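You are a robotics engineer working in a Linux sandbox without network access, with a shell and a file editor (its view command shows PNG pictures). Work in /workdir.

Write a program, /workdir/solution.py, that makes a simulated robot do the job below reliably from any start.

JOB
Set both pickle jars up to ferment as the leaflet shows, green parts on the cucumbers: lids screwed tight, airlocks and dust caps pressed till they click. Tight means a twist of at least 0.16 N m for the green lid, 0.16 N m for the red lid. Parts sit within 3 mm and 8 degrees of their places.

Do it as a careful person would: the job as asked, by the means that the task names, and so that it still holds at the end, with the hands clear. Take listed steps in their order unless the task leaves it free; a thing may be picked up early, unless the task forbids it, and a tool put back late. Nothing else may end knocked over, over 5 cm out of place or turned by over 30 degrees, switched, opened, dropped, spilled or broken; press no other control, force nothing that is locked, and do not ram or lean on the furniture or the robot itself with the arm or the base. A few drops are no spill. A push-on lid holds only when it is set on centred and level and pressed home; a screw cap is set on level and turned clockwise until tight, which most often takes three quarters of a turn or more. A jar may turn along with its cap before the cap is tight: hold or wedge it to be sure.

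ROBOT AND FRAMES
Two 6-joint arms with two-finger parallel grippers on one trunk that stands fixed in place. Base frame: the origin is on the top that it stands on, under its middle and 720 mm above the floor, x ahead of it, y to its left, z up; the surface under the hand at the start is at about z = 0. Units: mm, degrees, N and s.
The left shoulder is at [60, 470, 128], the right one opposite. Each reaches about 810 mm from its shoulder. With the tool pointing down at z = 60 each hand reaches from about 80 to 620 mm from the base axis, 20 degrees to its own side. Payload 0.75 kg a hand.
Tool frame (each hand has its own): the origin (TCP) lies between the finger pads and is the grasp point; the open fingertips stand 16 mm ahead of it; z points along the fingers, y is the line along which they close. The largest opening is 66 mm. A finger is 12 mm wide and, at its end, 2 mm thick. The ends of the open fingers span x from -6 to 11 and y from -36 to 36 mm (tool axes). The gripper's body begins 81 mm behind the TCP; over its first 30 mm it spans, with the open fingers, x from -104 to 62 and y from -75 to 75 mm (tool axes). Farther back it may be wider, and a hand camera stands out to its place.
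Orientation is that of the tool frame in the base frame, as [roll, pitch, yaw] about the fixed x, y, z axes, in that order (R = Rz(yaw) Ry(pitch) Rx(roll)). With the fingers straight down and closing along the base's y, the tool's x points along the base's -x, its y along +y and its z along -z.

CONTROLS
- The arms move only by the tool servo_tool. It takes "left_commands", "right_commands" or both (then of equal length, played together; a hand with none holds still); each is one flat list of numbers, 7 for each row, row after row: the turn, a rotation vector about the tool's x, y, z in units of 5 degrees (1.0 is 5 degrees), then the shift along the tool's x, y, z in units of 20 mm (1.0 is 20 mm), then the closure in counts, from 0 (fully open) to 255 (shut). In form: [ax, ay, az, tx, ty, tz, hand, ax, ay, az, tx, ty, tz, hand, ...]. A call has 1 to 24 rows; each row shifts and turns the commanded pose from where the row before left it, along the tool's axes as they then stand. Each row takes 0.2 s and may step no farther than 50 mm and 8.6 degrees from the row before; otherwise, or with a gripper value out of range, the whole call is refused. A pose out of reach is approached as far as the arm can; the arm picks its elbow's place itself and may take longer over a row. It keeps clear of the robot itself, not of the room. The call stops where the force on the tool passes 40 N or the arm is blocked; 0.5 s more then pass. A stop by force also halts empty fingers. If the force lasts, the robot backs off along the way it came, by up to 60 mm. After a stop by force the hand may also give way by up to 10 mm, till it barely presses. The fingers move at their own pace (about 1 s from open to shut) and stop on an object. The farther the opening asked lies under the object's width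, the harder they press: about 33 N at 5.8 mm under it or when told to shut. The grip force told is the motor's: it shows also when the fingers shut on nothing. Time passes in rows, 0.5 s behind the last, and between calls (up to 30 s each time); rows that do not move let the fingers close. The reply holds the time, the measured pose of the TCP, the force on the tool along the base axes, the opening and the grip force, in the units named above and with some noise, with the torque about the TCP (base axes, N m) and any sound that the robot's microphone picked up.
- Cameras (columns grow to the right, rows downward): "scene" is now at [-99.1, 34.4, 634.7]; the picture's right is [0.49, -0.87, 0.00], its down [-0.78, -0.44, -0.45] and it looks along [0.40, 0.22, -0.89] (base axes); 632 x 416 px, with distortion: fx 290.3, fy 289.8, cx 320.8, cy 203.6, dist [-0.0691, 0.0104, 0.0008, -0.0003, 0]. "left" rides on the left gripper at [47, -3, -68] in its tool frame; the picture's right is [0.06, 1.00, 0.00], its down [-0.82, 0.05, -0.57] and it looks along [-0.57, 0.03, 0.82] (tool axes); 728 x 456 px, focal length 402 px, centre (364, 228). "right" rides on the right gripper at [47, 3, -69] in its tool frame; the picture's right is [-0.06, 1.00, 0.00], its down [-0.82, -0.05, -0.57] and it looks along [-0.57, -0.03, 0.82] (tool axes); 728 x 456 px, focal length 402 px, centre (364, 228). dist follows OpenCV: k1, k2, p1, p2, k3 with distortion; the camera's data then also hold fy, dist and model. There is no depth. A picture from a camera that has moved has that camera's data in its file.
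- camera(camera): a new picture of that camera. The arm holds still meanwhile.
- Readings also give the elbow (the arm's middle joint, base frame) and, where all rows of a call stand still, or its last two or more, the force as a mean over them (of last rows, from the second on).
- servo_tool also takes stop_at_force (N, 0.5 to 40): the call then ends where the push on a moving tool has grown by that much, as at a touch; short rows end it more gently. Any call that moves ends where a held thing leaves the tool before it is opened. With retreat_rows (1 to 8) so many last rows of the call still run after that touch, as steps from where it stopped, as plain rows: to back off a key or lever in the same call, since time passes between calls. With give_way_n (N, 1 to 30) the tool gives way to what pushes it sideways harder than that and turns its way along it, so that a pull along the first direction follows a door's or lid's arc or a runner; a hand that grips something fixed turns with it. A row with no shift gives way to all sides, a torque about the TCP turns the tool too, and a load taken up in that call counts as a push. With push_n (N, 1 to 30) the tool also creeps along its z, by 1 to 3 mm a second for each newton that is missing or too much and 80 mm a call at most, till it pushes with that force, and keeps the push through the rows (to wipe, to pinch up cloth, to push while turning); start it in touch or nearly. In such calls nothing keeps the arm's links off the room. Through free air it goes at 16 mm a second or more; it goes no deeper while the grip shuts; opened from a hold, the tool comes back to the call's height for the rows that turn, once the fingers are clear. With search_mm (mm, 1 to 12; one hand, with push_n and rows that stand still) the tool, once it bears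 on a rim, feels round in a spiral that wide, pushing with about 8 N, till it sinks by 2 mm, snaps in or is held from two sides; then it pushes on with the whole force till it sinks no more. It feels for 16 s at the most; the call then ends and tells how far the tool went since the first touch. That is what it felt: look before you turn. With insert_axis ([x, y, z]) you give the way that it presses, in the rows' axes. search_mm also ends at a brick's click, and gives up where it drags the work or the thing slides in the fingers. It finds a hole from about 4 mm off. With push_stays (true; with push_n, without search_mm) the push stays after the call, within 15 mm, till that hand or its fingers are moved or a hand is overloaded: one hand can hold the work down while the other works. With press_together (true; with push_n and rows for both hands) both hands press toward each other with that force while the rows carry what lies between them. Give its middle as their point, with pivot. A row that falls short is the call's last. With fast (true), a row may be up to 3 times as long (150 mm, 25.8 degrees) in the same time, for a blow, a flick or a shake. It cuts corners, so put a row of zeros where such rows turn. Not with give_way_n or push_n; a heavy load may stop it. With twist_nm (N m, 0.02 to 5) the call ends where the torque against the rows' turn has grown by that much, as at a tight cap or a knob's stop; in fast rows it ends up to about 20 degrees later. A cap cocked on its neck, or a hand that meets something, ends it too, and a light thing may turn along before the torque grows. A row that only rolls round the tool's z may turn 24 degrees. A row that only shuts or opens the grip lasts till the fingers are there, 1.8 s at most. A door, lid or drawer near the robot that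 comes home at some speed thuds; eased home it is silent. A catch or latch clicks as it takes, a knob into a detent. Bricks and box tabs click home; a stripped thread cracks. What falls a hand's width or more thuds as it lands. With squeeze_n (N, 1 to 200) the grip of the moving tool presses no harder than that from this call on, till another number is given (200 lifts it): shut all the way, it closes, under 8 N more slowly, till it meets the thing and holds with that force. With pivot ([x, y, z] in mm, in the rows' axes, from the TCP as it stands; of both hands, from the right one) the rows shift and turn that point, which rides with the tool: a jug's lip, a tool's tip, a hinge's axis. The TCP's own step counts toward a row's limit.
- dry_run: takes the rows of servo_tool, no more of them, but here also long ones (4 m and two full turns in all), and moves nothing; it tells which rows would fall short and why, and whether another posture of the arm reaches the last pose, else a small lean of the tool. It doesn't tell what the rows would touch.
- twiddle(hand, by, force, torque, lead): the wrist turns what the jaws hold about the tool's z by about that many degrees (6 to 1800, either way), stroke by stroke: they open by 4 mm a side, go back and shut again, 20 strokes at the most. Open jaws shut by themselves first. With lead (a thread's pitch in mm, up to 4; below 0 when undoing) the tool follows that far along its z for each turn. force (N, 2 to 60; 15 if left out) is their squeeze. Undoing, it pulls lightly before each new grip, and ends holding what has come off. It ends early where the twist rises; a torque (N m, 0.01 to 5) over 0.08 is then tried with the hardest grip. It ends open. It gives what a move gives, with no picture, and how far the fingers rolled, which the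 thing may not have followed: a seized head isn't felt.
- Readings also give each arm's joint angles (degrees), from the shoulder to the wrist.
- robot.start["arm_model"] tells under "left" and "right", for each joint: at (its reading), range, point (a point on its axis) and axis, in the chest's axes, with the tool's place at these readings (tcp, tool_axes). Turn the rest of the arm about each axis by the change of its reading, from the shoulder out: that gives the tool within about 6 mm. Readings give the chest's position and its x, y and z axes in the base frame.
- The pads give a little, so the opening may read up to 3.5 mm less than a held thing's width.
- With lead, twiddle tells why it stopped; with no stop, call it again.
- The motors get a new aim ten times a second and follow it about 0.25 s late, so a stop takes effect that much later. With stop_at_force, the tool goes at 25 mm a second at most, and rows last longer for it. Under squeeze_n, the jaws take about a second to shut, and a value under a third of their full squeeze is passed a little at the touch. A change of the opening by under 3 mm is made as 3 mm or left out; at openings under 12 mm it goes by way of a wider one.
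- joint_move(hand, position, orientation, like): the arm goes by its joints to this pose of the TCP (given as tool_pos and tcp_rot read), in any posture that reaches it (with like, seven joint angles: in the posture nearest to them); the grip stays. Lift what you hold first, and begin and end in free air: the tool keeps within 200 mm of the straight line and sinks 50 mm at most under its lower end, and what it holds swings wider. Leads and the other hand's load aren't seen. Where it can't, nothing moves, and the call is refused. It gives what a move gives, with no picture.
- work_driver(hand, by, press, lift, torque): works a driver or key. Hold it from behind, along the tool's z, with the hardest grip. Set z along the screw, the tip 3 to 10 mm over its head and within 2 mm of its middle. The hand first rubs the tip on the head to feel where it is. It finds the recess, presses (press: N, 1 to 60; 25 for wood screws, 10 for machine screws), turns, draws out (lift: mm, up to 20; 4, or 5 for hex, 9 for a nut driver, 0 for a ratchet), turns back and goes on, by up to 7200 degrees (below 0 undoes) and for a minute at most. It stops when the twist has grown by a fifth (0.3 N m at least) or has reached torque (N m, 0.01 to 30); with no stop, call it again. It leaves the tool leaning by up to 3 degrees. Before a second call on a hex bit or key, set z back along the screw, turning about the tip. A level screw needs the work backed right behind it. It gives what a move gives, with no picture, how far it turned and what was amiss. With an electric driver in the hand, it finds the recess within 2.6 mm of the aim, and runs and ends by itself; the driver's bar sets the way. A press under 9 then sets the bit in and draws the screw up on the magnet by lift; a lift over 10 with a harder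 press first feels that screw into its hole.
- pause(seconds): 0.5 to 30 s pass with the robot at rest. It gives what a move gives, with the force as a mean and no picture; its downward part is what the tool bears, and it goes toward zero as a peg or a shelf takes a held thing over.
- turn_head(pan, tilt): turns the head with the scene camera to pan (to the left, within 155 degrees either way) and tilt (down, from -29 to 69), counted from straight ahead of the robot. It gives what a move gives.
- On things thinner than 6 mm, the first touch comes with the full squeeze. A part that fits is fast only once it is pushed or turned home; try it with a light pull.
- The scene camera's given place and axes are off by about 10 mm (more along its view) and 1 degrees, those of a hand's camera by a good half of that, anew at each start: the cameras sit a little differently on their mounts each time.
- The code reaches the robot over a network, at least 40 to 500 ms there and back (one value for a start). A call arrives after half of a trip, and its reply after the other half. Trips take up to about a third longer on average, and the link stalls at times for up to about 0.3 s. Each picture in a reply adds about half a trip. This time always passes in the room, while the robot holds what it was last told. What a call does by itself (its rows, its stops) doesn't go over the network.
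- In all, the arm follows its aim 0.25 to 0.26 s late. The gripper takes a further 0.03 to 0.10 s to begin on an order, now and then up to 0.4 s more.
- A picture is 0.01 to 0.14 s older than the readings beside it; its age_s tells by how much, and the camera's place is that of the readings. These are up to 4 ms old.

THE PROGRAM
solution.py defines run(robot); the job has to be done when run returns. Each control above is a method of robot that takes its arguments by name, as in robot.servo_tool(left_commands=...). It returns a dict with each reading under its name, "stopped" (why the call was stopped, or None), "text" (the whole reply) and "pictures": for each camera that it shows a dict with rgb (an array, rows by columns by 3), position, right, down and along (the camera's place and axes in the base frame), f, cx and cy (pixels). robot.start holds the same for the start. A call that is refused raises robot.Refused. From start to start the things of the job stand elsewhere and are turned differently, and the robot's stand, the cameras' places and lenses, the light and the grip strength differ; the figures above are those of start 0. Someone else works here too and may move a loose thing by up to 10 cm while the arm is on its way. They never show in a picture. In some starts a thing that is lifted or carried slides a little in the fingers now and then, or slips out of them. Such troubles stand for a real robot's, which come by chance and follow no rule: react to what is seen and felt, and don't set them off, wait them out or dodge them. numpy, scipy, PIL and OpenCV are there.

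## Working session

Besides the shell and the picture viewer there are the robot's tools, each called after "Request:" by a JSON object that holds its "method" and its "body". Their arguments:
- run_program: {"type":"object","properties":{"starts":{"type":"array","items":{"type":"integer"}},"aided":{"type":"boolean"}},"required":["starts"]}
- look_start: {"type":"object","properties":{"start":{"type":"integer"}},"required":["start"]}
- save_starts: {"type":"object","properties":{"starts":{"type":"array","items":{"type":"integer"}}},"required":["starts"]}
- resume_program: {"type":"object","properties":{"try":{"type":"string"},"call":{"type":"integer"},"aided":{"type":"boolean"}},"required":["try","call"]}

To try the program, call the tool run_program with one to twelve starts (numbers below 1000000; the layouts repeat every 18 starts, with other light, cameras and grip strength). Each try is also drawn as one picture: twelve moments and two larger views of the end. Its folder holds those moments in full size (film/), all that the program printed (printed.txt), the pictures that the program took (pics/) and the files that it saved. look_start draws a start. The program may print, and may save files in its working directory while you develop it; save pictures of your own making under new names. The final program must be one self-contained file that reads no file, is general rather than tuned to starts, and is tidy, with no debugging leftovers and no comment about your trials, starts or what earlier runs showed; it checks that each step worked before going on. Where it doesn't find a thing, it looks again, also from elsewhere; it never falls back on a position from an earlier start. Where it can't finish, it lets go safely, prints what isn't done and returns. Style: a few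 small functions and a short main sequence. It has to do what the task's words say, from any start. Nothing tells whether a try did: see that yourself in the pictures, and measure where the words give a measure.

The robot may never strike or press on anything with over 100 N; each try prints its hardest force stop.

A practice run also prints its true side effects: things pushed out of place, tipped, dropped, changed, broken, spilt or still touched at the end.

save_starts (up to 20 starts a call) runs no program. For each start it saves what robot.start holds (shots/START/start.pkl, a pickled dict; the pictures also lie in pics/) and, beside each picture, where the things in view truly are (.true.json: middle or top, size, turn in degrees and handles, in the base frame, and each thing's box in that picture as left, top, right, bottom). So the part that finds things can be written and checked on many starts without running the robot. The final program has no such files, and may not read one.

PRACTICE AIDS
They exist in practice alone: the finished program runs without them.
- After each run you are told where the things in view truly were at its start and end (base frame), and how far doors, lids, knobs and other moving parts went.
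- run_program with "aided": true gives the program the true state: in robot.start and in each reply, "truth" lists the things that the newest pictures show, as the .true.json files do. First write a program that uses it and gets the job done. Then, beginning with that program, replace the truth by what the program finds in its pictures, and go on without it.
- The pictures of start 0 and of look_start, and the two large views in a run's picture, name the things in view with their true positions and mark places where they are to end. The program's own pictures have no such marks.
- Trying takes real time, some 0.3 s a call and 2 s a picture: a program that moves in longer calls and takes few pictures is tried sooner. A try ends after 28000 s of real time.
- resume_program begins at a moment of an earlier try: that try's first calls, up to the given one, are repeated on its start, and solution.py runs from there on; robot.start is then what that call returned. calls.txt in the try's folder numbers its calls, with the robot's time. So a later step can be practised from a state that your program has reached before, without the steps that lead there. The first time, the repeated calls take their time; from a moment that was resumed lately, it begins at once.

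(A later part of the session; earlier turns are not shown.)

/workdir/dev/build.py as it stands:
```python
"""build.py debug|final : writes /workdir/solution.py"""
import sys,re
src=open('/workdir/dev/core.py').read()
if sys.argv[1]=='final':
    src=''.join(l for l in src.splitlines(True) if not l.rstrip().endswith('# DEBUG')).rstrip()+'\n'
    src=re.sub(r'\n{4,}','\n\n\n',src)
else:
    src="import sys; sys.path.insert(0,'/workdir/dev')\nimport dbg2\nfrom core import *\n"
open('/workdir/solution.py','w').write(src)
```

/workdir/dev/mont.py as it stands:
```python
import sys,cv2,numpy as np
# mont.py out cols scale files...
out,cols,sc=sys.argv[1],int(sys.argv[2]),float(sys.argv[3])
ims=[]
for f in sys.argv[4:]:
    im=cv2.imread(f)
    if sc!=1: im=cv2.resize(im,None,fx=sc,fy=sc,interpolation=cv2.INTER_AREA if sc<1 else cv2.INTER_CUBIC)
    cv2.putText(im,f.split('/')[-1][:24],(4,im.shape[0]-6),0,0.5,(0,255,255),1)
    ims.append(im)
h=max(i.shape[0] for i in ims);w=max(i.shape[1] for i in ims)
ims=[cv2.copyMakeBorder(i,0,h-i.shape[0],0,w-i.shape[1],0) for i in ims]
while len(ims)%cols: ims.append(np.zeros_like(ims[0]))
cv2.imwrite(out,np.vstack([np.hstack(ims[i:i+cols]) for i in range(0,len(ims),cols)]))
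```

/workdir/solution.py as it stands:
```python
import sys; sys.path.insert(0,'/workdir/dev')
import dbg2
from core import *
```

Request:
{"method": "run_program", "body": {"starts": [110,111,112,113,114,115,116,117,118,119,120,121], "aided": true}}

```text
start 110: the program ran to its end; ended at 1557 s after 1093 calls; force stops 0; side effects: none; picture: runs/024_start110/film.png
truly, at the start (base frame, mm): cucumber jar middle [320.0, 365.0, 65.0], turned -90.0 degrees; pickle weight middle [225.0, 255.0, 24.0], turned -90.0 degrees; airlock float middle [220.0, 503.0, 29.0], turned -90.0 degrees; onion jar middle [320.0, 5.0, 65.0], turned -90.0 degrees; pickle weight middle [225.0, 115.0, 24.0], turned -90.0 degrees; airlock float middle [220.0, -133.0, 29.0], turned -90.0 degrees; green lid middle [226.0, 345.0, 24.0], turned -90.0 degrees; green airlock middle [295.0, 460.0, 51.0], turned -90.0 degrees; green dust cap middle [220.0, 433.0, 18.0], turned -90.0 degrees; red lid middle [226.0, 25.0, 24.0], turned -90.0 degrees; red airlock middle [295.0, -90.0, 51.0], turned -90.0 degrees; red dust cap middle [220.0, -63.0, 18.0], turned -90.0 degrees; teal gym shorts middle [409.0, -324.0, 34.0], its own corners (two of the hem, then the upper outer ends) [[363.0, -314.0, 1.0], [372.0, -443.0, 1.0], [476.0, -442.0, 5.0], [502.0, -294.0, 2.0]], the middle of its top edge [429.0, -400.0, 1.0], 18% lying open; pickling leaflet middle [555.0, 435.0, 133.0], turned -90.0 degrees; jar stand middle [330.0, 185.0, 27.0], turned -90.0 degrees; pickling board middle [300.0, 185.0, 11.0], turned -90.0 degrees
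truly, at the end (base frame, mm): cucumber jar middle [332.0, 238.0, 75.0], turned -90.0 degrees; pickle weight middle [334.0, 236.0, 113.0], turned 60.0 degrees; airlock float middle [220.0, 503.0, 29.0], turned -90.0 degrees; onion jar middle [330.0, 129.0, 75.0], turned -90.0 degrees; pickle weight middle [225.0, 116.0, 24.0], turned 63.0 degrees; airlock float middle [220.0, -133.0, 29.0], turned -90.0 degrees; green lid middle [226.0, 345.0, 24.0], turned -90.0 degrees; green airlock middle [295.0, 460.0, 51.0], turned -90.0 degrees; green dust cap middle [220.0, 433.0, 18.0], turned -90.0 degrees; red lid middle [226.0, 25.0, 24.0], turned -90.0 degrees; red airlock middle [295.0, -90.0, 51.0], turned -90.0 degrees; red dust cap middle [220.0, -63.0, 18.0], turned -90.0 degrees; teal gym shorts middle [409.0, -324.0, 34.0], its own corners (two of the hem, then the upper outer ends) [[363.0, -314.0, 1.0], [372.0, -443.0, 1.0], [476.0, -442.0, 5.0], [502.0, -294.0, 2.0]], the middle of its top edge [429.0, -400.0, 1.0], 18% lying open; jar stand middle [331.0, 184.0, 27.0], turned -90.0 degrees; pickling board middle [300.0, 185.0, 11.0], turned -90.0 degrees
green weight, try 1: the green weight does not sit right
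green weight, try 2: the green weight does not go in
green weight, try 3: the green weight does not go in
green weight, try 4: the green weight does not go in
red weight, try 1: the red weight is not where it should be
red weight, try 2: the red weight is not where it should be
red weight, try 3: the red weight is not where it should be
red weight, try 4: the red weight is not where it should be
Not done: green weight, red weight, green lid, red lid, green airlock, red airlock, green float, red float, green cap, red cap

start 111: the program ran to its end; ended at 1079 s after 689 calls; force stops 0; side effects: none; picture: runs/024_start111/film.png
truly, at the start (base frame, mm): cucumber jar middle [320.0, 365.0, 65.0], turned -90.0 degrees; pickle weight middle [225.0, 255.0, 24.0], turned -90.0 degrees; airlock float middle [220.0, 503.0, 29.0], turned -90.0 degrees; onion jar middle [320.0, 5.0, 65.0], turned -90.0 degrees; pickle weight middle [225.0, 115.0, 24.0], turned -90.0 degrees; airlock float middle [220.0, -133.0, 29.0], turned -90.0 degrees; green lid middle [226.0, 345.0, 24.0], turned -90.0 degrees; green airlock middle [295.0, 460.0, 51.0], turned -90.0 degrees; green dust cap middle [220.0, 433.0, 18.0], turned -90.0 degrees; red lid middle [226.0, 25.0, 24.0], turned -90.0 degrees; red airlock middle [295.0, -90.0, 51.0], turned -90.0 degrees; red dust cap middle [220.0, -63.0, 18.0], turned -90.0 degrees; teal gym shorts middle [409.0, -324.0, 34.0], its own corners (two of the hem, then the upper outer ends) [[363.0, -314.0, 1.0], [372.0, -443.0, 1.0], [476.0, -442.0, 5.0], [502.0, -294.0, 2.0]], the middle of its top edge [429.0, -400.0, 1.0], 18% lying open; pickling leaflet middle [571.0, 505.0, 133.0], turned -85.0 degrees; jar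 stand middle [330.0, 185.0, 27.0], turned -90.0 degrees; pickling board middle [300.0, 185.0, 11.0], turned -90.0 degrees
truly, at the end (base frame, mm): cucumber jar middle [333.0, 239.0, 75.0], turned -93.0 degrees; airlock float middle [333.0, 239.0, 182.0], turned -140.0 degrees; onion jar middle [331.0, 130.0, 75.0], turned 180.0 degrees; pickle weight middle [332.0, 129.0, 114.0], turned 20.0 degrees; airlock float middle [220.0, -133.0, 29.0], turned -90.0 degrees; green lid middle [333.0, 239.0, 126.0], turned 127.0 degrees; green airlock middle [333.0, 239.0, 166.0], turned -130.0 degrees; green dust cap middle [333.0, 239.0, 203.0], turned -114.0 degrees; red lid middle [226.0, 25.0, 24.0], turned -90.0 degrees; red airlock middle [295.0, -90.0, 51.0], turned -90.0 degrees; red dust cap middle [220.0, -63.0, 18.0], turned -90.0 degrees; teal gym shorts middle [409.0, -324.0, 34.0], its own corners (two of the hem, then the upper outer ends) [[363.0, -314.0, 1.0], [372.0, -443.0, 1.0], [476.0, -442.0, 5.0], [502.0, -294.0, 2.0]], the middle of its top edge [429.0, -400.0, 1.0], 18% lying open; jar stand middle [332.0, 184.0, 27.0], turned -91.0 degrees; pickling board middle [300.0, 185.0, 11.0], turned -90.0 degrees
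red jar, try 1: the red jar is not where it should be
red weight, try 1: the red weight does not sit right
red weight, try 2: the red weight does not sit right
red weight, try 3: the red weight does not sit right
red weight, try 4: the red weight does not sit right
Not done: red weight, red lid, red airlock, red float, red cap

start 112: the program ran to its end; ended at 1762 s after 1100 calls; force stops 0; side effects: none; picture: runs/024_start112/film.png
truly, at the start (base frame, mm): cucumber jar middle [320.0, 365.0, 65.0], turned -90.0 degrees; pickle weight middle [225.0, 255.0, 24.0], turned -90.0 degrees; airlock float middle [220.0, 503.0, 29.0], turned -90.0 degrees; onion jar middle [320.0, 5.0, 65.0], turned -90.0 degrees; pickle weight middle [225.0, 115.0, 24.0], turned -90.0 degrees; airlock float middle [220.0, -133.0, 29.0], turned -90.0 degrees; green lid middle [226.0, 345.0, 24.0], turned -90.0 degrees; green airlock middle [295.0, 460.0, 51.0], turned -90.0 degrees; green dust cap middle [220.0, 433.0, 18.0], turned -90.0 degrees; red lid middle [226.0, 25.0, 24.0], turned -90.0 degrees; red airlock middle [295.0, -90.0, 51.0], turned -90.0 degrees; red dust cap middle [220.0, -63.0, 18.0], turned -90.0 degrees; teal gym shorts middle [409.0, -324.0, 34.0], its own corners (two of the hem, then the upper outer ends) [[363.0, -314.0, 1.0], [372.0, -443.0, 1.0], [476.0, -442.0, 5.0], [502.0, -294.0, 2.0]], the middle of its top edge [429.0, -400.0, 1.0], 18% lying open; pickling leaflet middle [550.0, 494.0, 133.0], turned -85.0 degrees; jar stand middle [330.0, 185.0, 27.0], turned -90.0 degrees; pickling board middle [300.0, 185.0, 11.0], turned -90.0 degrees
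truly, at the end (base frame, mm): cucumber jar middle [333.0, 238.0, 75.0], turned -90.0 degrees; pickle weight middle [335.0, 236.0, 113.0], turned 65.0 degrees; airlock float middle [220.0, 503.0, 29.0], turned -90.0 degrees; onion jar middle [330.0, 129.0, 75.0], turned -90.0 degrees; pickle weight middle [226.0, 113.0, 24.0], turned 4.0 degrees; airlock float middle [220.0, -133.0, 29.0], turned -90.0 degrees; green lid middle [226.0, 345.0, 24.0], turned -90.0 degrees; green airlock middle [295.0, 460.0, 51.0], turned -90.0 degrees; green dust cap middle [220.0, 433.0, 18.0], turned -90.0 degrees; red lid middle [226.0, 25.0, 24.0], turned -90.0 degrees; red airlock middle [295.0, -90.0, 51.0], turned -90.0 degrees; red dust cap middle [220.0, -63.0, 18.0], turned -90.0 degrees; teal gym shorts middle [409.0, -324.0, 34.0], its own corners (two of the hem, then the upper outer ends) [[363.0, -314.0, 1.0], [372.0, -443.0, 1.0], [476.0, -442.0, 5.0], [502.0, -294.0, 2.0]], the middle of its top edge [429.0, -400.0, 1.0], 18% lying open; jar stand middle [331.0, 184.0, 27.0], turned -90.0 degrees; pickling board middle [300.0, 185.0, 11.0], turned -90.0 degrees
green weight, try 1: the green weight does not sit right
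green weight, try 2: the green weight does not go in
green weight, try 3: the green weight does not go in
green weight, try 4: the green weight does not go in
red weight, try 1: the red weight is not where it should be
red weight, try 2: the red weight is not where it should be
red weight, try 3: the red weight is not where it should be
red weight, try 4: the red weight is not where it should be
Not done: green weight, red weight, green lid, red lid, green airlock, red airlock, green float, red float, green cap, red cap

start 113: the program ran to its end; ended at 974 s after 672 calls; force stops 0; side effects: none; picture: runs/024_start113/film.png
truly, at the start (base frame, mm): cucumber jar middle [320.0, 365.0, 65.0], turned -90.0 degrees; pickle weight middle [225.0, 255.0, 24.0], turned -90.0 degrees; airlock float middle [220.0, 503.0, 29.0], turned -90.0 degrees; onion jar middle [320.0, 5.0, 65.0], turned -90.0 degrees; pickle weight middle [225.0, 115.0, 24.0], turned -90.0 degrees; airlock float middle [220.0, -133.0, 29.0], turned -90.0 degrees; green lid middle [226.0, 345.0, 24.0], turned -90.0 degrees; green airlock middle [295.0, 460.0, 51.0], turned -90.0 degrees; green dust cap middle [220.0, 433.0, 18.0], turned -90.0 degrees; red lid middle [226.0, 25.0, 24.0], turned -90.0 degrees; red airlock middle [295.0, -90.0, 51.0], turned -90.0 degrees; red dust cap middle [220.0, -63.0, 18.0], turned -90.0 degrees; teal gym shorts middle [409.0, -324.0, 34.0], its own corners (two of the hem, then the upper outer ends) [[363.0, -314.0, 1.0], [372.0, -443.0, 1.0], [476.0, -442.0, 5.0], [502.0, -294.0, 2.0]], the middle of its top edge [429.0, -400.0, 1.0], 18% lying open; jar stand middle [330.0, 185.0, 27.0], turned -90.0 degrees; pickling board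 middle [300.0, 185.0, 11.0], turned -90.0 degrees; pickling leaflet middle [602.0, 459.0, 133.0], turned -87.0 degrees
truly, at the end (base frame, mm): cucumber jar middle [330.0, 240.0, 75.0], turned -93.0 degrees; airlock float middle [331.0, 238.0, 182.0], turned -140.0 degrees; onion jar middle [329.0, 131.0, 75.0], turned -89.0 degrees; pickle weight middle [330.0, 131.0, 114.0], turned 22.0 degrees; airlock float middle [220.0, -133.0, 29.0], turned -90.0 degrees; green lid middle [330.0, 240.0, 126.0], turned 130.0 degrees; green airlock middle [330.0, 240.0, 166.0], turned -120.0 degrees; green dust cap middle [330.0, 240.0, 203.0], turned -113.0 degrees; red lid middle [226.0, 25.0, 24.0], turned -90.0 degrees; red airlock middle [295.0, -90.0, 51.0], turned -90.0 degrees; red dust cap middle [220.0, -63.0, 18.0], turned -90.0 degrees; teal gym shorts middle [409.0, -324.0, 34.0], its own corners (two of the hem, then the upper outer ends) [[363.0, -314.0, 1.0], [372.0, -443.0, 1.0], [476.0, -442.0, 5.0], [502.0, -294.0, 2.0]], the middle of its top edge [429.0, -400.0, 1.0], 18% lying open; jar stand middle [330.0, 185.0, 27.0], turned -90.0 degrees; pickling board middle [300.0, 185.0, 11.0], turned -90.0 degrees
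red weight, try 1: the red weight does not sit right
red weight, try 2: the red weight does not sit right
red weight, try 3: the red weight does not sit right
red weight, try 4: the red weight does not sit right
Not done: red weight, red lid, red airlock, red float, red cap

start 114: the program ran to its end; ended at 1567 s after 1134 calls; force stops 0; side effects: none; picture: runs/024_start114/film.png
truly, at the start (base frame, mm): cucumber jar middle [320.0, 365.0, 65.0], turned -90.0 degrees; pickle weight middle [225.0, 255.0, 24.0], turned -90.0 degrees; airlock float middle [220.0, 503.0, 29.0], turned -90.0 degrees; onion jar middle [320.0, 5.0, 65.0], turned -90.0 degrees; pickle weight middle [225.0, 115.0, 24.0], turned -90.0 degrees; airlock float middle [220.0, -133.0, 29.0], turned -90.0 degrees; green lid middle [226.0, 345.0, 24.0], turned -90.0 degrees; green airlock middle [295.0, 460.0, 51.0], turned -90.0 degrees; green dust cap middle [220.0, 433.0, 18.0], turned -90.0 degrees; red lid middle [226.0, 25.0, 24.0], turned -90.0 degrees; red airlock middle [295.0, -90.0, 51.0], turned -90.0 degrees; red dust cap middle [220.0, -63.0, 18.0], turned -90.0 degrees; teal gym shorts middle [409.0, -324.0, 34.0], its own corners (two of the hem, then the upper outer ends) [[363.0, -314.0, 1.0], [372.0, -443.0, 1.0], [476.0, -442.0, 5.0], [502.0, -294.0, 2.0]], the middle of its top edge [429.0, -400.0, 1.0], 18% lying open; jar stand middle [330.0, 185.0, 27.0], turned -90.0 degrees; pickling board middle [300.0, 185.0, 11.0], turned -90.0 degrees; pickling leaflet middle [579.0, 485.0, 133.0], turned -86.0 degrees
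truly, at the end (base frame, mm): cucumber jar middle [333.0, 237.0, 75.0], turned -90.0 degrees; pickle weight middle [335.0, 236.0, 113.0], turned -40.0 degrees; airlock float middle [220.0, 503.0, 29.0], turned -90.0 degrees; onion jar middle [331.0, 129.0, 75.0], turned -90.0 degrees; pickle weight middle [223.0, 114.0, 24.0], turned 48.0 degrees; airlock float middle [220.0, -133.0, 29.0], turned -90.0 degrees; green lid middle [226.0, 345.0, 24.0], turned -90.0 degrees; green airlock middle [295.0, 460.0, 51.0], turned -90.0 degrees; green dust cap middle [220.0, 433.0, 18.0], turned -90.0 degrees; red lid middle [226.0, 25.0, 24.0], turned -90.0 degrees; red airlock middle [295.0, -90.0, 51.0], turned -90.0 degrees; red dust cap middle [220.0, -63.0, 18.0], turned -90.0 degrees; teal gym shorts middle [409.0, -324.0, 34.0], its own corners (two of the hem, then the upper outer ends) [[363.0, -314.0, 1.0], [372.0, -443.0, 1.0], [476.0, -442.0, 5.0], [502.0, -294.0, 2.0]], the middle of its top edge [429.0, -400.0, 1.0], 18% lying open; jar stand middle [332.0, 184.0, 27.0], turned -90.0 degrees; pickling board middle [300.0, 185.0, 11.0], turned -90.0 degrees
green weight, try 1: the green weight is not where it should be
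green weight, try 2: the green weight does not go in
green weight, try 3: the green weight does not go in
green weight, try 4: the green weight does not go in
red weight, try 1: the red weight is not where it should be
red weight, try 2: the red weight is not where it should be
red weight, try 3: the red weight is not where it should be
red weight, try 4: the red weight is not where it should be
Not done: green weight, red weight, green lid, red lid, green airlock, red airlock, green float, red float, green cap, red cap

start 115: the program ran to its end; ended at 1060 s after 655 calls; force stops 0; side effects: none; picture: runs/024_start115/film.png
truly, at the start (base frame, mm): cucumber jar middle [320.0, 365.0, 65.0], turned -90.0 degrees; pickle weight middle [225.0, 255.0, 24.0], turned -90.0 degrees; airlock float middle [220.0, 503.0, 29.0], turned -90.0 degrees; onion jar middle [320.0, 5.0, 65.0], turned -90.0 degrees; pickle weight middle [225.0, 115.0, 24.0], turned -90.0 degrees; airlock float middle [220.0, -133.0, 29.0], turned -90.0 degrees; green lid middle [226.0, 345.0, 24.0], turned -90.0 degrees; green airlock middle [295.0, 460.0, 51.0], turned -90.0 degrees; green dust cap middle [220.0, 433.0, 18.0], turned -90.0 degrees; red lid middle [226.0, 25.0, 24.0], turned -90.0 degrees; red airlock middle [295.0, -90.0, 51.0], turned -90.0 degrees; red dust cap middle [220.0, -63.0, 18.0], turned -90.0 degrees; teal gym shorts middle [409.0, -324.0, 34.0], its own corners (two of the hem, then the upper outer ends) [[363.0, -314.0, 1.0], [372.0, -443.0, 1.0], [476.0, -442.0, 5.0], [502.0, -294.0, 2.0]], the middle of its top edge [429.0, -400.0, 1.0], 18% lying open; pickling leaflet middle [540.0, 509.0, 133.0], turned -92.0 degrees; jar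 stand middle [330.0, 185.0, 27.0], turned -90.0 degrees; pickling board middle [300.0, 185.0, 11.0], turned -90.0 degrees
truly, at the end (base frame, mm): cucumber jar middle [331.0, 240.0, 75.0], turned -90.0 degrees; pickle weight middle [333.0, 239.0, 113.0], turned -41.0 degrees; airlock float middle [220.0, 503.0, 29.0], turned -90.0 degrees; onion jar middle [330.0, 129.0, 75.0], turned -90.0 degrees; pickle weight middle [327.0, 244.0, 136.0], turned -60.0 degrees; airlock float middle [220.0, -133.0, 29.0], turned -90.0 degrees; green lid middle [226.0, 345.0, 24.0], turned -90.0 degrees; green airlock middle [295.0, 460.0, 51.0], turned -90.0 degrees; green dust cap middle [220.0, 433.0, 18.0], turned -90.0 degrees; red lid middle [226.0, 25.0, 24.0], turned -90.0 degrees; red airlock middle [295.0, -90.0, 51.0], turned -90.0 degrees; red dust cap middle [220.0, -63.0, 18.0], turned -90.0 degrees; teal gym shorts middle [409.0, -324.0, 34.0], its own corners (two of the hem, then the upper outer ends) [[363.0, -314.0, 1.0], [372.0, -443.0, 1.0], [476.0, -442.0, 5.0], [502.0, -294.0, 2.0]], the middle of its top edge [429.0, -400.0, 1.0], 18% lying open; jar stand middle [331.0, 185.0, 27.0], turned -90.0 degrees; pickling board middle [300.0, 185.0, 11.0], turned -90.0 degrees
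green weight, try 1: the green weight is not where it should be
green weight, try 2: the green weight does not go in
green weight, try 3: the green weight lies askew in the fingers
green weight, try 4: stopped in row 1 (left hand): the held thing left the tool; the commanded pose is now the measured one
red weight, try 1: the red weight is not where it should be
red weight, try 2: the red weight is not where it should be
red weight, try 3: the red weight is not where it should be
red weight, try 4: the red weight is not where it should be
Not done: green weight, red weight, green lid, red lid, green airlock, red airlock, green float, red float, green cap, red cap

start 116: the program ran to its end; ended at 1479 s after 1135 calls; force stops 0; side effects: none; picture: runs/024_start116/film.png
truly, at the start (base frame, mm): cucumber jar middle [320.0, 365.0, 65.0], turned -90.0 degrees; pickle weight middle [225.0, 255.0, 24.0], turned -90.0 degrees; airlock float middle [220.0, 503.0, 29.0], turned -90.0 degrees; onion jar middle [320.0, 5.0, 65.0], turned -90.0 degrees; pickle weight middle [225.0, 115.0, 24.0], turned -90.0 degrees; airlock float middle [220.0, -133.0, 29.0], turned -90.0 degrees; green lid middle [226.0, 345.0, 24.0], turned -90.0 degrees; green airlock middle [295.0, 460.0, 51.0], turned -90.0 degrees; green dust cap middle [220.0, 433.0, 18.0], turned -90.0 degrees; red lid middle [226.0, 25.0, 24.0], turned -90.0 degrees; red airlock middle [295.0, -90.0, 51.0], turned -90.0 degrees; red dust cap middle [220.0, -63.0, 18.0], turned -90.0 degrees; teal gym shorts middle [409.0, -324.0, 34.0], its own corners (two of the hem, then the upper outer ends) [[363.0, -314.0, 1.0], [372.0, -443.0, 1.0], [476.0, -442.0, 5.0], [502.0, -294.0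, 2.0]], the middle of its top edge [429.0, -400.0, 1.0], 18% lying open; pickling leaflet middle [576.0, 518.0, 133.0], turned -92.0 degrees; jar stand middle [330.0, 185.0, 27.0], turned -90.0 degrees; pickling board middle [300.0, 185.0, 11.0], turned -90.0 degrees
truly, at the end (base frame, mm): cucumber jar middle [333.0, 238.0, 75.0], turned -90.0 degrees; pickle weight middle [335.0, 237.0, 113.0], turned 68.0 degrees; airlock float middle [220.0, 503.0, 29.0], turned -90.0 degrees; onion jar middle [330.0, 130.0, 75.0], turned -89.0 degrees; pickle weight middle [227.0, 115.0, 24.0], turned 79.0 degrees; airlock float middle [220.0, -133.0, 29.0], turned -90.0 degrees; green lid middle [226.0, 345.0, 24.0], turned -90.0 degrees; green airlock middle [295.0, 460.0, 51.0], turned -90.0 degrees; green dust cap middle [220.0, 433.0, 18.0], turned -90.0 degrees; red lid middle [226.0, 25.0, 24.0], turned -90.0 degrees; red airlock middle [295.0, -90.0, 51.0], turned -90.0 degrees; red dust cap middle [220.0, -63.0, 18.0], turned -90.0 degrees; teal gym shorts middle [409.0, -324.0, 34.0], its own corners (two of the hem, then the upper outer ends) [[363.0, -314.0, 1.0], [372.0, -443.0, 1.0], [476.0, -442.0, 5.0], [502.0, -294.0, 2.0]], the middle of its top edge [429.0, -400.0, 1.0], 18% lying open; jar stand middle [331.0, 184.0, 27.0], turned -90.0 degrees; pickling board middle [300.0, 185.0, 11.0], turned -90.0 degrees
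green weight, try 1: the green weight does not sit right
green weight, try 2: the green weight does not go in
green weight, try 3: the green weight does not go in
green weight, try 4: the green weight does not go in
red weight, try 1: the red weight is not where it should be
red weight, try 2: the red weight is not where it should be
red weight, try 3: the red weight is not where it should be
red weight, try 4: the red weight is not where it should be
Not done: green weight, red weight, green lid, red lid, green airlock, red airlock, green float, red float, green cap, red cap

start 117: the program ran to its end; ended at 811 s after 635 calls; force stops 0; side effects: none; picture: runs/024_start117/film.png
truly, at the start (base frame, mm): cucumber jar middle [320.0, 365.0, 65.0], turned -90.0 degrees; pickle weight middle [225.0, 255.0, 24.0], turned -90.0 degrees; airlock float middle [220.0, 503.0, 29.0], turned -90.0 degrees; onion jar middle [320.0, 5.0, 65.0], turned -90.0 degrees; pickle weight middle [225.0, 115.0, 24.0], turned -90.0 degrees; airlock float middle [220.0, -133.0, 29.0], turned -90.0 degrees; green lid middle [226.0, 345.0, 24.0], turned -90.0 degrees; green airlock middle [295.0, 460.0, 51.0], turned -90.0 degrees; green dust cap middle [220.0, 433.0, 18.0], turned -90.0 degrees; red lid middle [226.0, 25.0, 24.0], turned -90.0 degrees; red airlock middle [295.0, -90.0, 51.0], turned -90.0 degrees; red dust cap middle [220.0, -63.0, 18.0], turned -90.0 degrees; teal gym shorts middle [409.0, -324.0, 34.0], its own corners (two of the hem, then the upper outer ends) [[363.0, -314.0, 1.0], [372.0, -443.0, 1.0], [476.0, -442.0, 5.0], [502.0, -294.0, 2.0]], the middle of its top edge [429.0, -400.0, 1.0], 18% lying open; jar stand middle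 [330.0, 185.0, 27.0], turned -90.0 degrees; pickling leaflet middle [547.0, 462.0, 133.0], turned -96.0 degrees; pickling board middle [300.0, 185.0, 11.0], turned -90.0 degrees
truly, at the end (base frame, mm): cucumber jar middle [331.0, 240.0, 75.0], turned -93.0 degrees; airlock float middle [331.0, 241.0, 182.0], turned -138.0 degrees; onion jar middle [331.0, 129.0, 75.0], turned -90.0 degrees; pickle weight middle [332.0, 130.0, 114.0], turned 20.0 degrees; airlock float middle [220.0, -133.0, 29.0], turned -90.0 degrees; green lid middle [331.0, 240.0, 126.0], turned 127.0 degrees; green airlock middle [331.0, 240.0, 166.0], turned -129.0 degrees; green dust cap middle [331.0, 240.0, 203.0], turned -110.0 degrees; red lid middle [226.0, 25.0, 24.0], turned -90.0 degrees; red airlock middle [295.0, -90.0, 51.0], turned -90.0 degrees; red dust cap middle [220.0, -63.0, 18.0], turned -90.0 degrees; teal gym shorts middle [409.0, -324.0, 34.0], its own corners (two of the hem, then the upper outer ends) [[363.0, -314.0, 1.0], [372.0, -443.0, 1.0], [476.0, -442.0, 5.0], [502.0, -294.0, 2.0]], the middle of its top edge [429.0, -400.0, 1.0], 18% lying open; jar stand middle [330.0, 185.0, 27.0], turned -90.0 degrees; pickling board middle [300.0, 185.0, 11.0], turned -90.0 degrees
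red weight, try 1: the red weight does not sit right
red weight, try 2: the red weight is not where it should be
red weight, try 3: the red weight is not where it should be
red weight, try 4: the red weight does not sit right
Not done: red weight, red lid, red airlock, red float, red cap

start 118: the program ran to its end; ended at 1391 s after 1164 calls; force stops 0; side effects: none; picture: runs/024_start118/film.png
truly, at the start (base frame, mm): cucumber jar middle [320.0, 365.0, 65.0], turned -90.0 degrees; pickle weight middle [225.0, 255.0, 24.0], turned -90.0 degrees; airlock float middle [220.0, 503.0, 29.0], turned -90.0 degrees; onion jar middle [320.0, 5.0, 65.0], turned -90.0 degrees; pickle weight middle [225.0, 115.0, 24.0], turned -90.0 degrees; airlock float middle [220.0, -133.0, 29.0], turned -90.0 degrees; green lid middle [226.0, 345.0, 24.0], turned -90.0 degrees; green airlock middle [295.0, 460.0, 51.0], turned -90.0 degrees; green dust cap middle [220.0, 433.0, 18.0], turned -90.0 degrees; red lid middle [226.0, 25.0, 24.0], turned -90.0 degrees; red airlock middle [295.0, -90.0, 51.0], turned -90.0 degrees; red dust cap middle [220.0, -63.0, 18.0], turned -90.0 degrees; teal gym shorts middle [409.0, -324.0, 34.0], its own corners (two of the hem, then the upper outer ends) [[363.0, -314.0, 1.0], [372.0, -443.0, 1.0], [476.0, -442.0, 5.0], [502.0, -294.0, 2.0]], the middle of its top edge [429.0, -400.0, 1.0], 18% lying open; pickling leaflet middle [608.0, 414.0, 133.0], turned -89.0 degrees; jar stand middle [330.0, 185.0, 27.0], turned -90.0 degrees; pickling board middle [300.0, 185.0, 11.0], turned -90.0 degrees
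truly, at the end (base frame, mm): cucumber jar middle [332.0, 238.0, 75.0], turned -89.0 degrees; pickle weight middle [333.0, 236.0, 113.0], turned -118.0 degrees; airlock float middle [220.0, 503.0, 29.0], turned -90.0 degrees; onion jar middle [330.0, 129.0, 75.0], turned -90.0 degrees; pickle weight middle [224.0, 116.0, 24.0], turned 94.0 degrees; airlock float middle [220.0, -133.0, 29.0], turned -90.0 degrees; green lid middle [226.0, 345.0, 24.0], turned -90.0 degrees; green airlock middle [295.0, 460.0, 51.0], turned -90.0 degrees; green dust cap middle [220.0, 433.0, 18.0], turned -90.0 degrees; red lid middle [226.0, 25.0, 24.0], turned -90.0 degrees; red airlock middle [295.0, -90.0, 51.0], turned -90.0 degrees; red dust cap middle [220.0, -63.0, 18.0], turned -90.0 degrees; teal gym shorts middle [409.0, -324.0, 34.0], its own corners (two of the hem, then the upper outer ends) [[363.0, -314.0, 1.0], [372.0, -443.0, 1.0], [476.0, -442.0, 5.0], [502.0, -294.0, 2.0]], the middle of its top edge [429.0, -400.0, 1.0], 18% lying open; jar stand middle [331.0, 184.0, 27.0], turned -90.0 degrees; pickling board middle [300.0, 185.0, 11.0], turned -90.0 degrees
green weight, try 1: the green weight does not sit right
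green weight, try 2: the green weight does not go in
green weight, try 3: the green weight does not go in
green weight, try 4: the green weight does not go in
red weight, try 1: the red weight is not where it should be
red weight, try 2: the red weight is not where it should be
red weight, try 3: the red weight is not where it should be
red weight, try 4: the red weight is not where it should be
Not done: green weight, red weight, green lid, red lid, green airlock, red airlock, green float, red float, green cap, red cap

start 119: the program ran to its end; ended at 1496 s after 1069 calls; force stops 0; side effects: none; picture: runs/024_start119/film.png
truly, at the start (base frame, mm): cucumber jar middle [320.0, 365.0, 65.0], turned -90.0 degrees; pickle weight middle [225.0, 255.0, 24.0], turned -90.0 degrees; airlock float middle [220.0, 503.0, 29.0], turned -90.0 degrees; onion jar middle [320.0, 5.0, 65.0], turned -90.0 degrees; pickle weight middle [225.0, 115.0, 24.0], turned -90.0 degrees; airlock float middle [220.0, -133.0, 29.0], turned -90.0 degrees; green lid middle [226.0, 345.0, 24.0], turned -90.0 degrees; green airlock middle [295.0, 460.0, 51.0], turned -90.0 degrees; green dust cap middle [220.0, 433.0, 18.0], turned -90.0 degrees; red lid middle [226.0, 25.0, 24.0], turned -90.0 degrees; red airlock middle [295.0, -90.0, 51.0], turned -90.0 degrees; red dust cap middle [220.0, -63.0, 18.0], turned -90.0 degrees; teal gym shorts middle [409.0, -324.0, 34.0], its own corners (two of the hem, then the upper outer ends) [[363.0, -314.0, 1.0], [372.0, -443.0, 1.0], [476.0, -442.0, 5.0], [502.0, -294.0, 2.0]], the middle of its top edge [429.0, -400.0, 1.0], 18% lying open; pickling leaflet middle [594.0, 427.0, 133.0], turned -82.0 degrees; jar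 stand middle [330.0, 185.0, 27.0], turned -90.0 degrees; pickling board middle [300.0, 185.0, 11.0], turned -90.0 degrees
truly, at the end (base frame, mm): cucumber jar middle [333.0, 237.0, 75.0], turned -90.0 degrees; pickle weight middle [334.0, 235.0, 113.0], turned 58.0 degrees; airlock float middle [220.0, 503.0, 29.0], turned -90.0 degrees; onion jar middle [330.0, 129.0, 75.0], turned -90.0 degrees; pickle weight middle [224.0, 115.0, 24.0], turned 77.0 degrees; airlock float middle [220.0, -133.0, 29.0], turned -90.0 degrees; green lid middle [226.0, 345.0, 24.0], turned -90.0 degrees; green airlock middle [295.0, 460.0, 51.0], turned -90.0 degrees; green dust cap middle [220.0, 433.0, 18.0], turned -90.0 degrees; red lid middle [226.0, 25.0, 24.0], turned -90.0 degrees; red airlock middle [295.0, -90.0, 51.0], turned -90.0 degrees; red dust cap middle [220.0, -63.0, 18.0], turned -90.0 degrees; teal gym shorts middle [409.0, -324.0, 34.0], its own corners (two of the hem, then the upper outer ends) [[363.0, -314.0, 1.0], [372.0, -443.0, 1.0], [476.0, -442.0, 5.0], [502.0, -294.0, 2.0]], the middle of its top edge [429.0, -400.0, 1.0], 18% lying open; jar stand middle [331.0, 184.0, 27.0], turned -90.0 degrees; pickling board middle [300.0, 185.0, 11.0], turned -90.0 degrees
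green weight, try 1: the green weight does not sit right
green weight, try 2: the green weight does not go in
green weight, try 3: the green weight does not go in
green weight, try 4: the green weight does not go in
red weight, try 1: the red weight is not where it should be
red weight, try 2: the red weight is not where it should be
red weight, try 3: the red weight is not where it should be
red weight, try 4: the red weight is not where it should be
Not done: green weight, red weight, green lid, red lid, green airlock, red airlock, green float, red float, green cap, red cap

start 120: the program ran to its end; ended at 874 s after 666 calls; force stops 0; side effects: none; picture: runs/024_start120/film.png
truly, at the start (base frame, mm): cucumber jar middle [320.0, 365.0, 65.0], turned -90.0 degrees; pickle weight middle [225.0, 255.0, 24.0], turned -90.0 degrees; airlock float middle [220.0, 503.0, 29.0], turned -90.0 degrees; onion jar middle [320.0, 5.0, 65.0], turned -90.0 degrees; pickle weight middle [225.0, 115.0, 24.0], turned -90.0 degrees; airlock float middle [220.0, -133.0, 29.0], turned -90.0 degrees; green lid middle [226.0, 345.0, 24.0], turned -90.0 degrees; green airlock middle [295.0, 460.0, 51.0], turned -90.0 degrees; green dust cap middle [220.0, 433.0, 18.0], turned -90.0 degrees; red lid middle [226.0, 25.0, 24.0], turned -90.0 degrees; red airlock middle [295.0, -90.0, 51.0], turned -90.0 degrees; red dust cap middle [220.0, -63.0, 18.0], turned -90.0 degrees; teal gym shorts middle [409.0, -324.0, 34.0], its own corners (two of the hem, then the upper outer ends) [[363.0, -314.0, 1.0], [372.0, -443.0, 1.0], [476.0, -442.0, 5.0], [502.0, -294.0, 2.0]], the middle of its top edge [429.0, -400.0, 1.0], 18% lying open; pickling leaflet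 middle [578.0, 414.0, 133.0], turned -97.0 degrees; jar stand middle [330.0, 185.0, 27.0], turned -90.0 degrees; pickling board middle [300.0, 185.0, 11.0], turned -90.0 degrees
truly, at the end (base frame, mm): cucumber jar middle [331.0, 220.0, 69.0], turned -90.0 degrees; pickle weight middle [225.0, 255.0, 24.0], turned -90.0 degrees; airlock float middle [220.0, 503.0, 29.0], turned -90.0 degrees; onion jar middle [331.0, 130.0, 75.0], turned -93.0 degrees; airlock float middle [332.0, 132.0, 182.0], turned -67.0 degrees; green lid middle [226.0, 345.0, 24.0], turned -90.0 degrees; green airlock middle [295.0, 460.0, 51.0], turned -90.0 degrees; green dust cap middle [220.0, 433.0, 18.0], turned -90.0 degrees; red lid middle [331.0, 130.0, 126.0], turned -159.0 degrees; red airlock middle [331.0, 130.0, 166.0], turned -78.0 degrees; red dust cap middle [331.0, 130.0, 203.0], turned -68.0 degrees; teal gym shorts middle [409.0, -324.0, 34.0], its own corners (two of the hem, then the upper outer ends) [[363.0, -314.0, 1.0], [372.0, -443.0, 1.0], [476.0, -442.0, 5.0], [502.0, -294.0, 2.0]], the middle of its top edge [429.0, -400.0, 1.0], 18% lying open; jar stand middle [331.0, 185.0, 27.0], turned -90.0 degrees; pickling board middle [300.0, 185.0, 11.0], turned -90.0 degrees
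green jar, try 1: the green jar is not in the fingers
green jar, try 2: the green jar is not where it should be
green jar, try 3: the green jar is not where it should be
green jar, try 4: the green jar is not where it should be
red jar, try 1: the red jar is not where it should be
Not done: green jar, green weight, green lid, green airlock, green float, green cap

start 121: the program ran to its end; ended at 925 s after 665 calls; force stops 0; side effects: none; picture: runs/024_start121/film.png
truly, at the start (base frame, mm): cucumber jar middle [320.0, 365.0, 65.0], turned -90.0 degrees; pickle weight middle [225.0, 255.0, 24.0], turned -90.0 degrees; airlock float middle [220.0, 503.0, 29.0], turned -90.0 degrees; onion jar middle [320.0, 5.0, 65.0], turned -90.0 degrees; pickle weight middle [225.0, 115.0, 24.0], turned -90.0 degrees; airlock float middle [220.0, -133.0, 29.0], turned -90.0 degrees; green lid middle [226.0, 345.0, 24.0], turned -90.0 degrees; green airlock middle [295.0, 460.0, 51.0], turned -90.0 degrees; green dust cap middle [220.0, 433.0, 18.0], turned -90.0 degrees; red lid middle [226.0, 25.0, 24.0], turned -90.0 degrees; red airlock middle [295.0, -90.0, 51.0], turned -90.0 degrees; red dust cap middle [220.0, -63.0, 18.0], turned -90.0 degrees; teal gym shorts middle [409.0, -324.0, 34.0], its own corners (two of the hem, then the upper outer ends) [[363.0, -314.0, 1.0], [372.0, -443.0, 1.0], [476.0, -442.0, 5.0], [502.0, -294.0, 2.0]], the middle of its top edge [429.0, -400.0, 1.0], 18% lying open; pickling leaflet middle [561.0, 464.0, 133.0], turned -85.0 degrees; jar stand middle [330.0, 185.0, 27.0], turned -90.0 degrees; pickling board middle [300.0, 185.0, 11.0], turned -90.0 degrees
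truly, at the end (base frame, mm): cucumber jar middle [332.0, 240.0, 75.0], turned -93.0 degrees; airlock float middle [331.0, 240.0, 182.0], turned -101.0 degrees; onion jar middle [330.0, 130.0, 75.0], turned -90.0 degrees; pickle weight middle [330.0, 130.0, 114.0], turned 23.0 degrees; airlock float middle [220.0, -133.0, 29.0], turned -90.0 degrees; green lid middle [332.0, 240.0, 126.0], turned 129.0 degrees; green airlock middle [332.0, 240.0, 166.0], turned -131.0 degrees; green dust cap middle [332.0, 240.0, 203.0], turned -111.0 degrees; red lid middle [226.0, 25.0, 24.0], turned -90.0 degrees; red airlock middle [295.0, -90.0, 51.0], turned -90.0 degrees; red dust cap middle [220.0, -63.0, 18.0], turned -90.0 degrees; teal gym shorts middle [409.0, -324.0, 34.0], its own corners (two of the hem, then the upper outer ends) [[363.0, -314.0, 1.0], [372.0, -443.0, 1.0], [476.0, -442.0, 5.0], [502.0, -294.0, 2.0]], the middle of its top edge [429.0, -400.0, 1.0], 18% lying open; jar stand middle [331.0, 185.0, 27.0], turned -91.0 degrees; pickling board middle [300.0, 185.0, 11.0], turned -90.0 degrees
red weight, try 1: the red weight does not sit right
red weight, try 2: the red weight does not sit right
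red weight, try 3: the red weight is not where it should be
red weight, try 4: the red weight does not sit right
green float, try 1: the green float is not where it should be
Not done: red weight, red lid, red airlock, red float, red cap
```

```bash
cd /workdir
for s in 110 111 113 114 117; do echo == $s; grep -B4 -A1 -m1 "SEAT.*weight\|MISHAP.*weight" runs/024_start$s/dbg.txt | cut -c1-200; grep "SEAT.*weight" runs/024_start$s/dbg.txt; done; python dev/mont.py /tmp/m.png 3 0.7 $(ls runs/024_start110/ov*green_weight_see.jpg | sed -n 2p) $(ls runs/024_start114/ov*green_weight_see.jpg | sed -n 2p) $(ls runs/024_start113/ov*red_weight_see.jpg | sed -n 2p) $(ls runs/024_start113/ov*green_weight_see.jpg | sed -n 2p) $(ls runs/024_start117/ov*red_weight_see.jpg | sed -n 2p) $(ls runs/024_start115/ov*green_weight_see.jpg | sed -n 2p)
```

```text
== 110
     h -1.4 [ 0.8 -0.2  0.2] 0.74
     h -3.3 [ 1.  -0.4 -0.3] 11.41
   measure green weight [-1.44  2.61  9.49  0.   -0.    0.06] [0.72]
   AT green weight [325.08 237.49 113.13] 0.72
  SEAT green weight [-1.4  2.6  9.5  0.  -0.   0.1]
    TRUTH [('jar', [330.0, 241.0, 75.0], -90.0, 0), ('weight', [331.0, 240.0, 114.0], 59.0, 0)]
  SEAT green weight [-1.4  2.6  9.5  0.  -0.   0.1]
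== 111
     h 2.3 [-0.6 -0.3  2.1] 1.17
     h 0.4 [ 0.8 -1.1  1.6] 6.68
   measure green weight [ 1.3  -0.2  -0.18  0.    0.   -0.  ] [0.74]
   AT green weight [340.12 244.91 102.28] 0.74
  SEAT green weight [ 1.3 -0.2 -0.2  0.   0.  -0. ]
    TRUTH [('jar', [331.0, 241.0, 75.0], -90.0, 0), ('weight', [332.0, 240.0, 114.0], -115.0, 0)]
  SEAT green weight [ 1.3 -0.2 -0.2  0.   0.  -0. ]
  SEAT red weight [-2.2  2.   8.7 -0.  -0.   0.1]
  SEAT red weight [-1.8  0.8  5.6  0.   0.   0. ]
  SEAT red weight [-1.7  0.8  5.3  0.   0.   0. ]
  SEAT red weight [-2.1  0.6  6.  -0.   0.   0. ]
== 113
     h -1.4 [-0.  -0.1 -0.1] 3.61
     h -3.3 [ 0.2 -0.4 -0.3] 8.46
   measure green weight [-0.16  0.32 -0.06  0.    0.    0.  ] [0.75]
   AT green weight [328.33 240.96 102.73] 0.75
  SEAT green weight [-0.2  0.3 -0.1  0.   0.   0. ]
    TRUTH [('jar', [330.0, 240.0, 75.0], -91.0, 0), ('weight', [330.0, 241.0, 114.0], 67.0, 0)]
  SEAT green weight [-0.2  0.3 -0.1  0.   0.   0. ]
  SEAT red weight [-0.9  2.1  6.2 -0.  -0.   0. ]
  SEAT red weight [-1.3  1.6  9.3 -0.  -0.   0.1]
  SEAT red weight [ 0.1  1.6  5.6 -0.  -0.   0. ]
  SEAT red weight [ 0.1  1.3  5.8 -0.  -0.   0. ]
== 114
     h -1.4 [0.4 0.3 0.1] 4.02
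     h -3.3 [ 0.6  0.1 -0. ] 9.35
   measure green weight [-0.83  2.13  5.58  0.    0.    0.02] [0.48]
   AT green weight [326.38 248.73 108.61] 0.48
MISHAP green weight 0 the green weight is not where it should be 241.0
    SCENE [('cucumber jar', [331, 239, 75], 0), ('pickle weight', [332, 239, 114], 0), ('airlock float', [220, 503, 29], 0), ('onion jar', [330, 130, 75], 0), ('pickle weight', [225, 115, 24], 0), ('a
== 117
     h -1.4 [ 0.7 -0.6  0.2] 5.32
     h -3.3 [ 1.5 -1.1 -0.1] 13.77
   measure green weight [ 1.51 -1.57  0.12  0.    0.   -0.03] [0.69]
   AT green weight [337.12 245.6  102.51] 0.69
  SEAT green weight [ 1.5 -1.6  0.1  0.   0.  -0. ]
    TRUTH [('jar', [331.0, 241.0, 75.0], -90.0, 0), ('weight', [332.0, 240.0, 114.0], -40.0, 0)]
  SEAT green weight [ 1.5 -1.6  0.1  0.   0.  -0. ]
  SEAT red weight [-1.8  2.2  5.8 -0.  -0.   0. ]
  SEAT red weight [-1.8  3.6  9.7 -0.  -0.   0.1]
```

View /tmp/m.png

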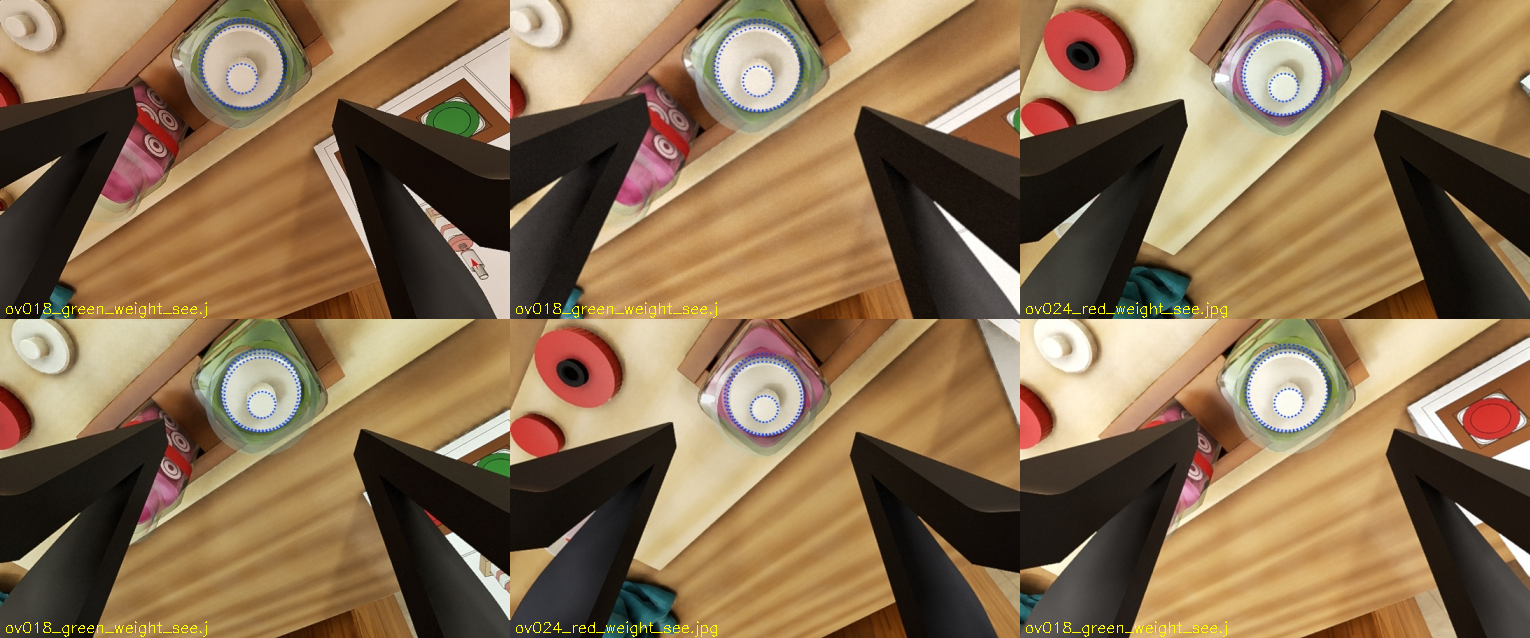

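```bash
cd /workdir; grep -n -A60 "STEP green jar" runs/024_start120/dbg.txt | grep -v "measure\|FOUND" | cut -c1-330 | head -50; ls runs/024_start120 | head -24
```

```text
36:=== STEP green jar time 50.3
38-   AT stand [331.82 196.53  12.05] 0.97
39-PICK green jar tool [-0.  0. -0.] room 35.0
41-   AT green jar [318.37 375.79  11.43] 0.71
42-   settle 2 [-0.38  0.67  0.08  0.05 -0.11 -0.05]
43-   settle 3 [-0.12  0.02 -0.19 -0.01 -0.    0.09]
44-  gripped 57.8 31.0 [ 0.2  0.1  0.2 -0.1 -0.   0.1]
47-   in hand [ 4.02 -0.27 84.33] [ -0.8   0.2 -57.3] 57.8
48-MISHAP green jar 0 the green jar is not in the fingers 76.7
49-    SCENE [('cucumber jar', [330, 243, 93], 4), ('pickle weight', [225, 255, 24], 0), ('airlock float', [220, 503, 29], 0), ('onion jar', [320, 5, 65], 0), ('pickle weight', [225, 115, 24], 0), ('airlock float', [220, -133, 29], 0), ('green lid', [226, 345, 24], 0), ('green airlock', [295, 460, 51], 0), ('green dust cap', [22
calls.txt
dbg.txt
film
film.png
lag.txt
ov001_stand_see.jpg
ov002_green_jar_see.jpg
ov003_green_jar_held.jpg
ov004_scene.jpg
ov005_green_jar_see.jpg
ov006_scene.jpg
ov007_green_jar_see.jpg
ov008_scene.jpg
ov009_green_jar_see.jpg
ov010_scene.jpg
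ov011_stand_see.jpg
ov012_red_jar_see.jpg
ov013_scene.jpg
ov014_stand_see.jpg
ov015_red_jar_see.jpg
ov016_red_jar_held.jpg
ov017_red_jar_held.jpg
ov018_stand_past.jpg
ov019_red_jar_see.jpg
```

```bash
cd /workdir; grep -n "MISHAP\|SCENE\|HEARD\|STOP\|AT \|FOUND green jar\|PICK" runs/024_start120/dbg.txt | cut -c1-130 | sed -n 2,32p; d=runs/024_start120; python dev/mont.py /tmp/m.png 3 0.72 $d/ov004* $d/ov005* $d/ov006* $d/ov007* $d/ov010* $d/ov011*; sed -n 28,50p $d/calls.txt | cut -c1-150
```

```text
38:   AT stand [331.82 196.53  12.05] 0.97
39:PICK green jar tool [-0.  0. -0.] room 35.0
41:   AT green jar [318.37 375.79  11.43] 0.71
48:MISHAP green jar 0 the green jar is not in the fingers 76.7
49:    SCENE [('cucumber jar', [330, 243, 93], 4), ('pickle weight', [225, 255, 24], 0), ('airlock float', [220, 503, 29], 0), ('o
52:FOUND green jar [203.3 312.9  12. ] -20.0 0.2 0.45
77:FOUND green jar [459.5 325.   -0. ] -10.0 0.15 0.4
101:   AT green jar [328.11 245.52  29.  ] 0.43
102:MISHAP green jar 1 the green jar is not where it should be 149.5
103:    SCENE [('cucumber jar', [331, 219, 70], 65), ('pickle weight', [225, 255, 24], 0), ('airlock float', [220, 503, 29], 0), (
106:FOUND green jar [203.4 313.   11.9] -15.0 0.2 0.38
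131:FOUND green jar [460.2 324.8  -0. ] -11.0 0.16 0.43
155:   AT green jar [326.97 245.74  30.5 ] 0.39
156:MISHAP green jar 2 the green jar is not where it should be 221.1
157:    SCENE [('cucumber jar', [331, 219, 70], 65), ('pickle weight', [225, 255, 24], 0), ('airlock float', [220, 503, 29], 0), (
160:FOUND green jar [203.1 312.6  11.9] -20.0 0.2 0.42
185:FOUND green jar [460.  324.8   0. ] -11.0 0.16 0.38
209:   AT green jar [326.16 257.89  17.34] 0.39
210:MISHAP green jar 3 the green jar is not where it should be 292.4
211:    SCENE [('cucumber jar', [331, 219, 70], 65), ('pickle weight', [225, 255, 24], 0), ('airlock float', [220, 503, 29], 0), (
214:   AT stand [333.11 196.62  12.72] 0.98
215:PICK red jar tool [ -0.  -0. -89.] room 52.0
217:   AT red jar [327.49  11.05  11.98] 0.21
218:MISHAP red jar 0 the red jar is not where it should be 305.7
219:    SCENE [('cucumber jar', [331, 219, 70], 65), ('pickle weight', [225, 255, 24], 0), ('airlock float', [220, 503, 29], 0), (
222:FOUND green jar [203.2 312.7  12. ] -21.0 0.19 0.45
247:FOUND green jar [460.2 324.6   0. ] -10.0 0.15 0.41
271:   AT stand [332.71 196.86  12.82] 0.91
272:PICK red jar tool [ -9.  -7. -97.] room 51.0
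274:   AT red jar [370.9   -7.04  12.65] 0.83
302:   AT red jar [335.02 142.18  21.99] 0.8
28 45.7 s servo_tool
29 45.8 s camera
30 49.5 s servo_tool
31 50.3 s servo_tool
32 50.4 s camera
33 59.7 s servo_tool
34 60.5 s servo_tool
35 60.6 s camera
36 62.6 s servo_tool
37 63.5 s servo_tool
38 63.6 s camera
39 64.7 s servo_tool
40 65.5 s servo_tool
41 67.4 s servo_tool
42 68.3 s servo_tool
43 69.1 s servo_tool
44 69.9 s servo_tool
45 71.6 s servo_tool
46 73.3 s servo_tool
47 73.4 s camera
48 75.4 s servo_tool
49 76.7 s servo_tool
50 76.8 s camera
```

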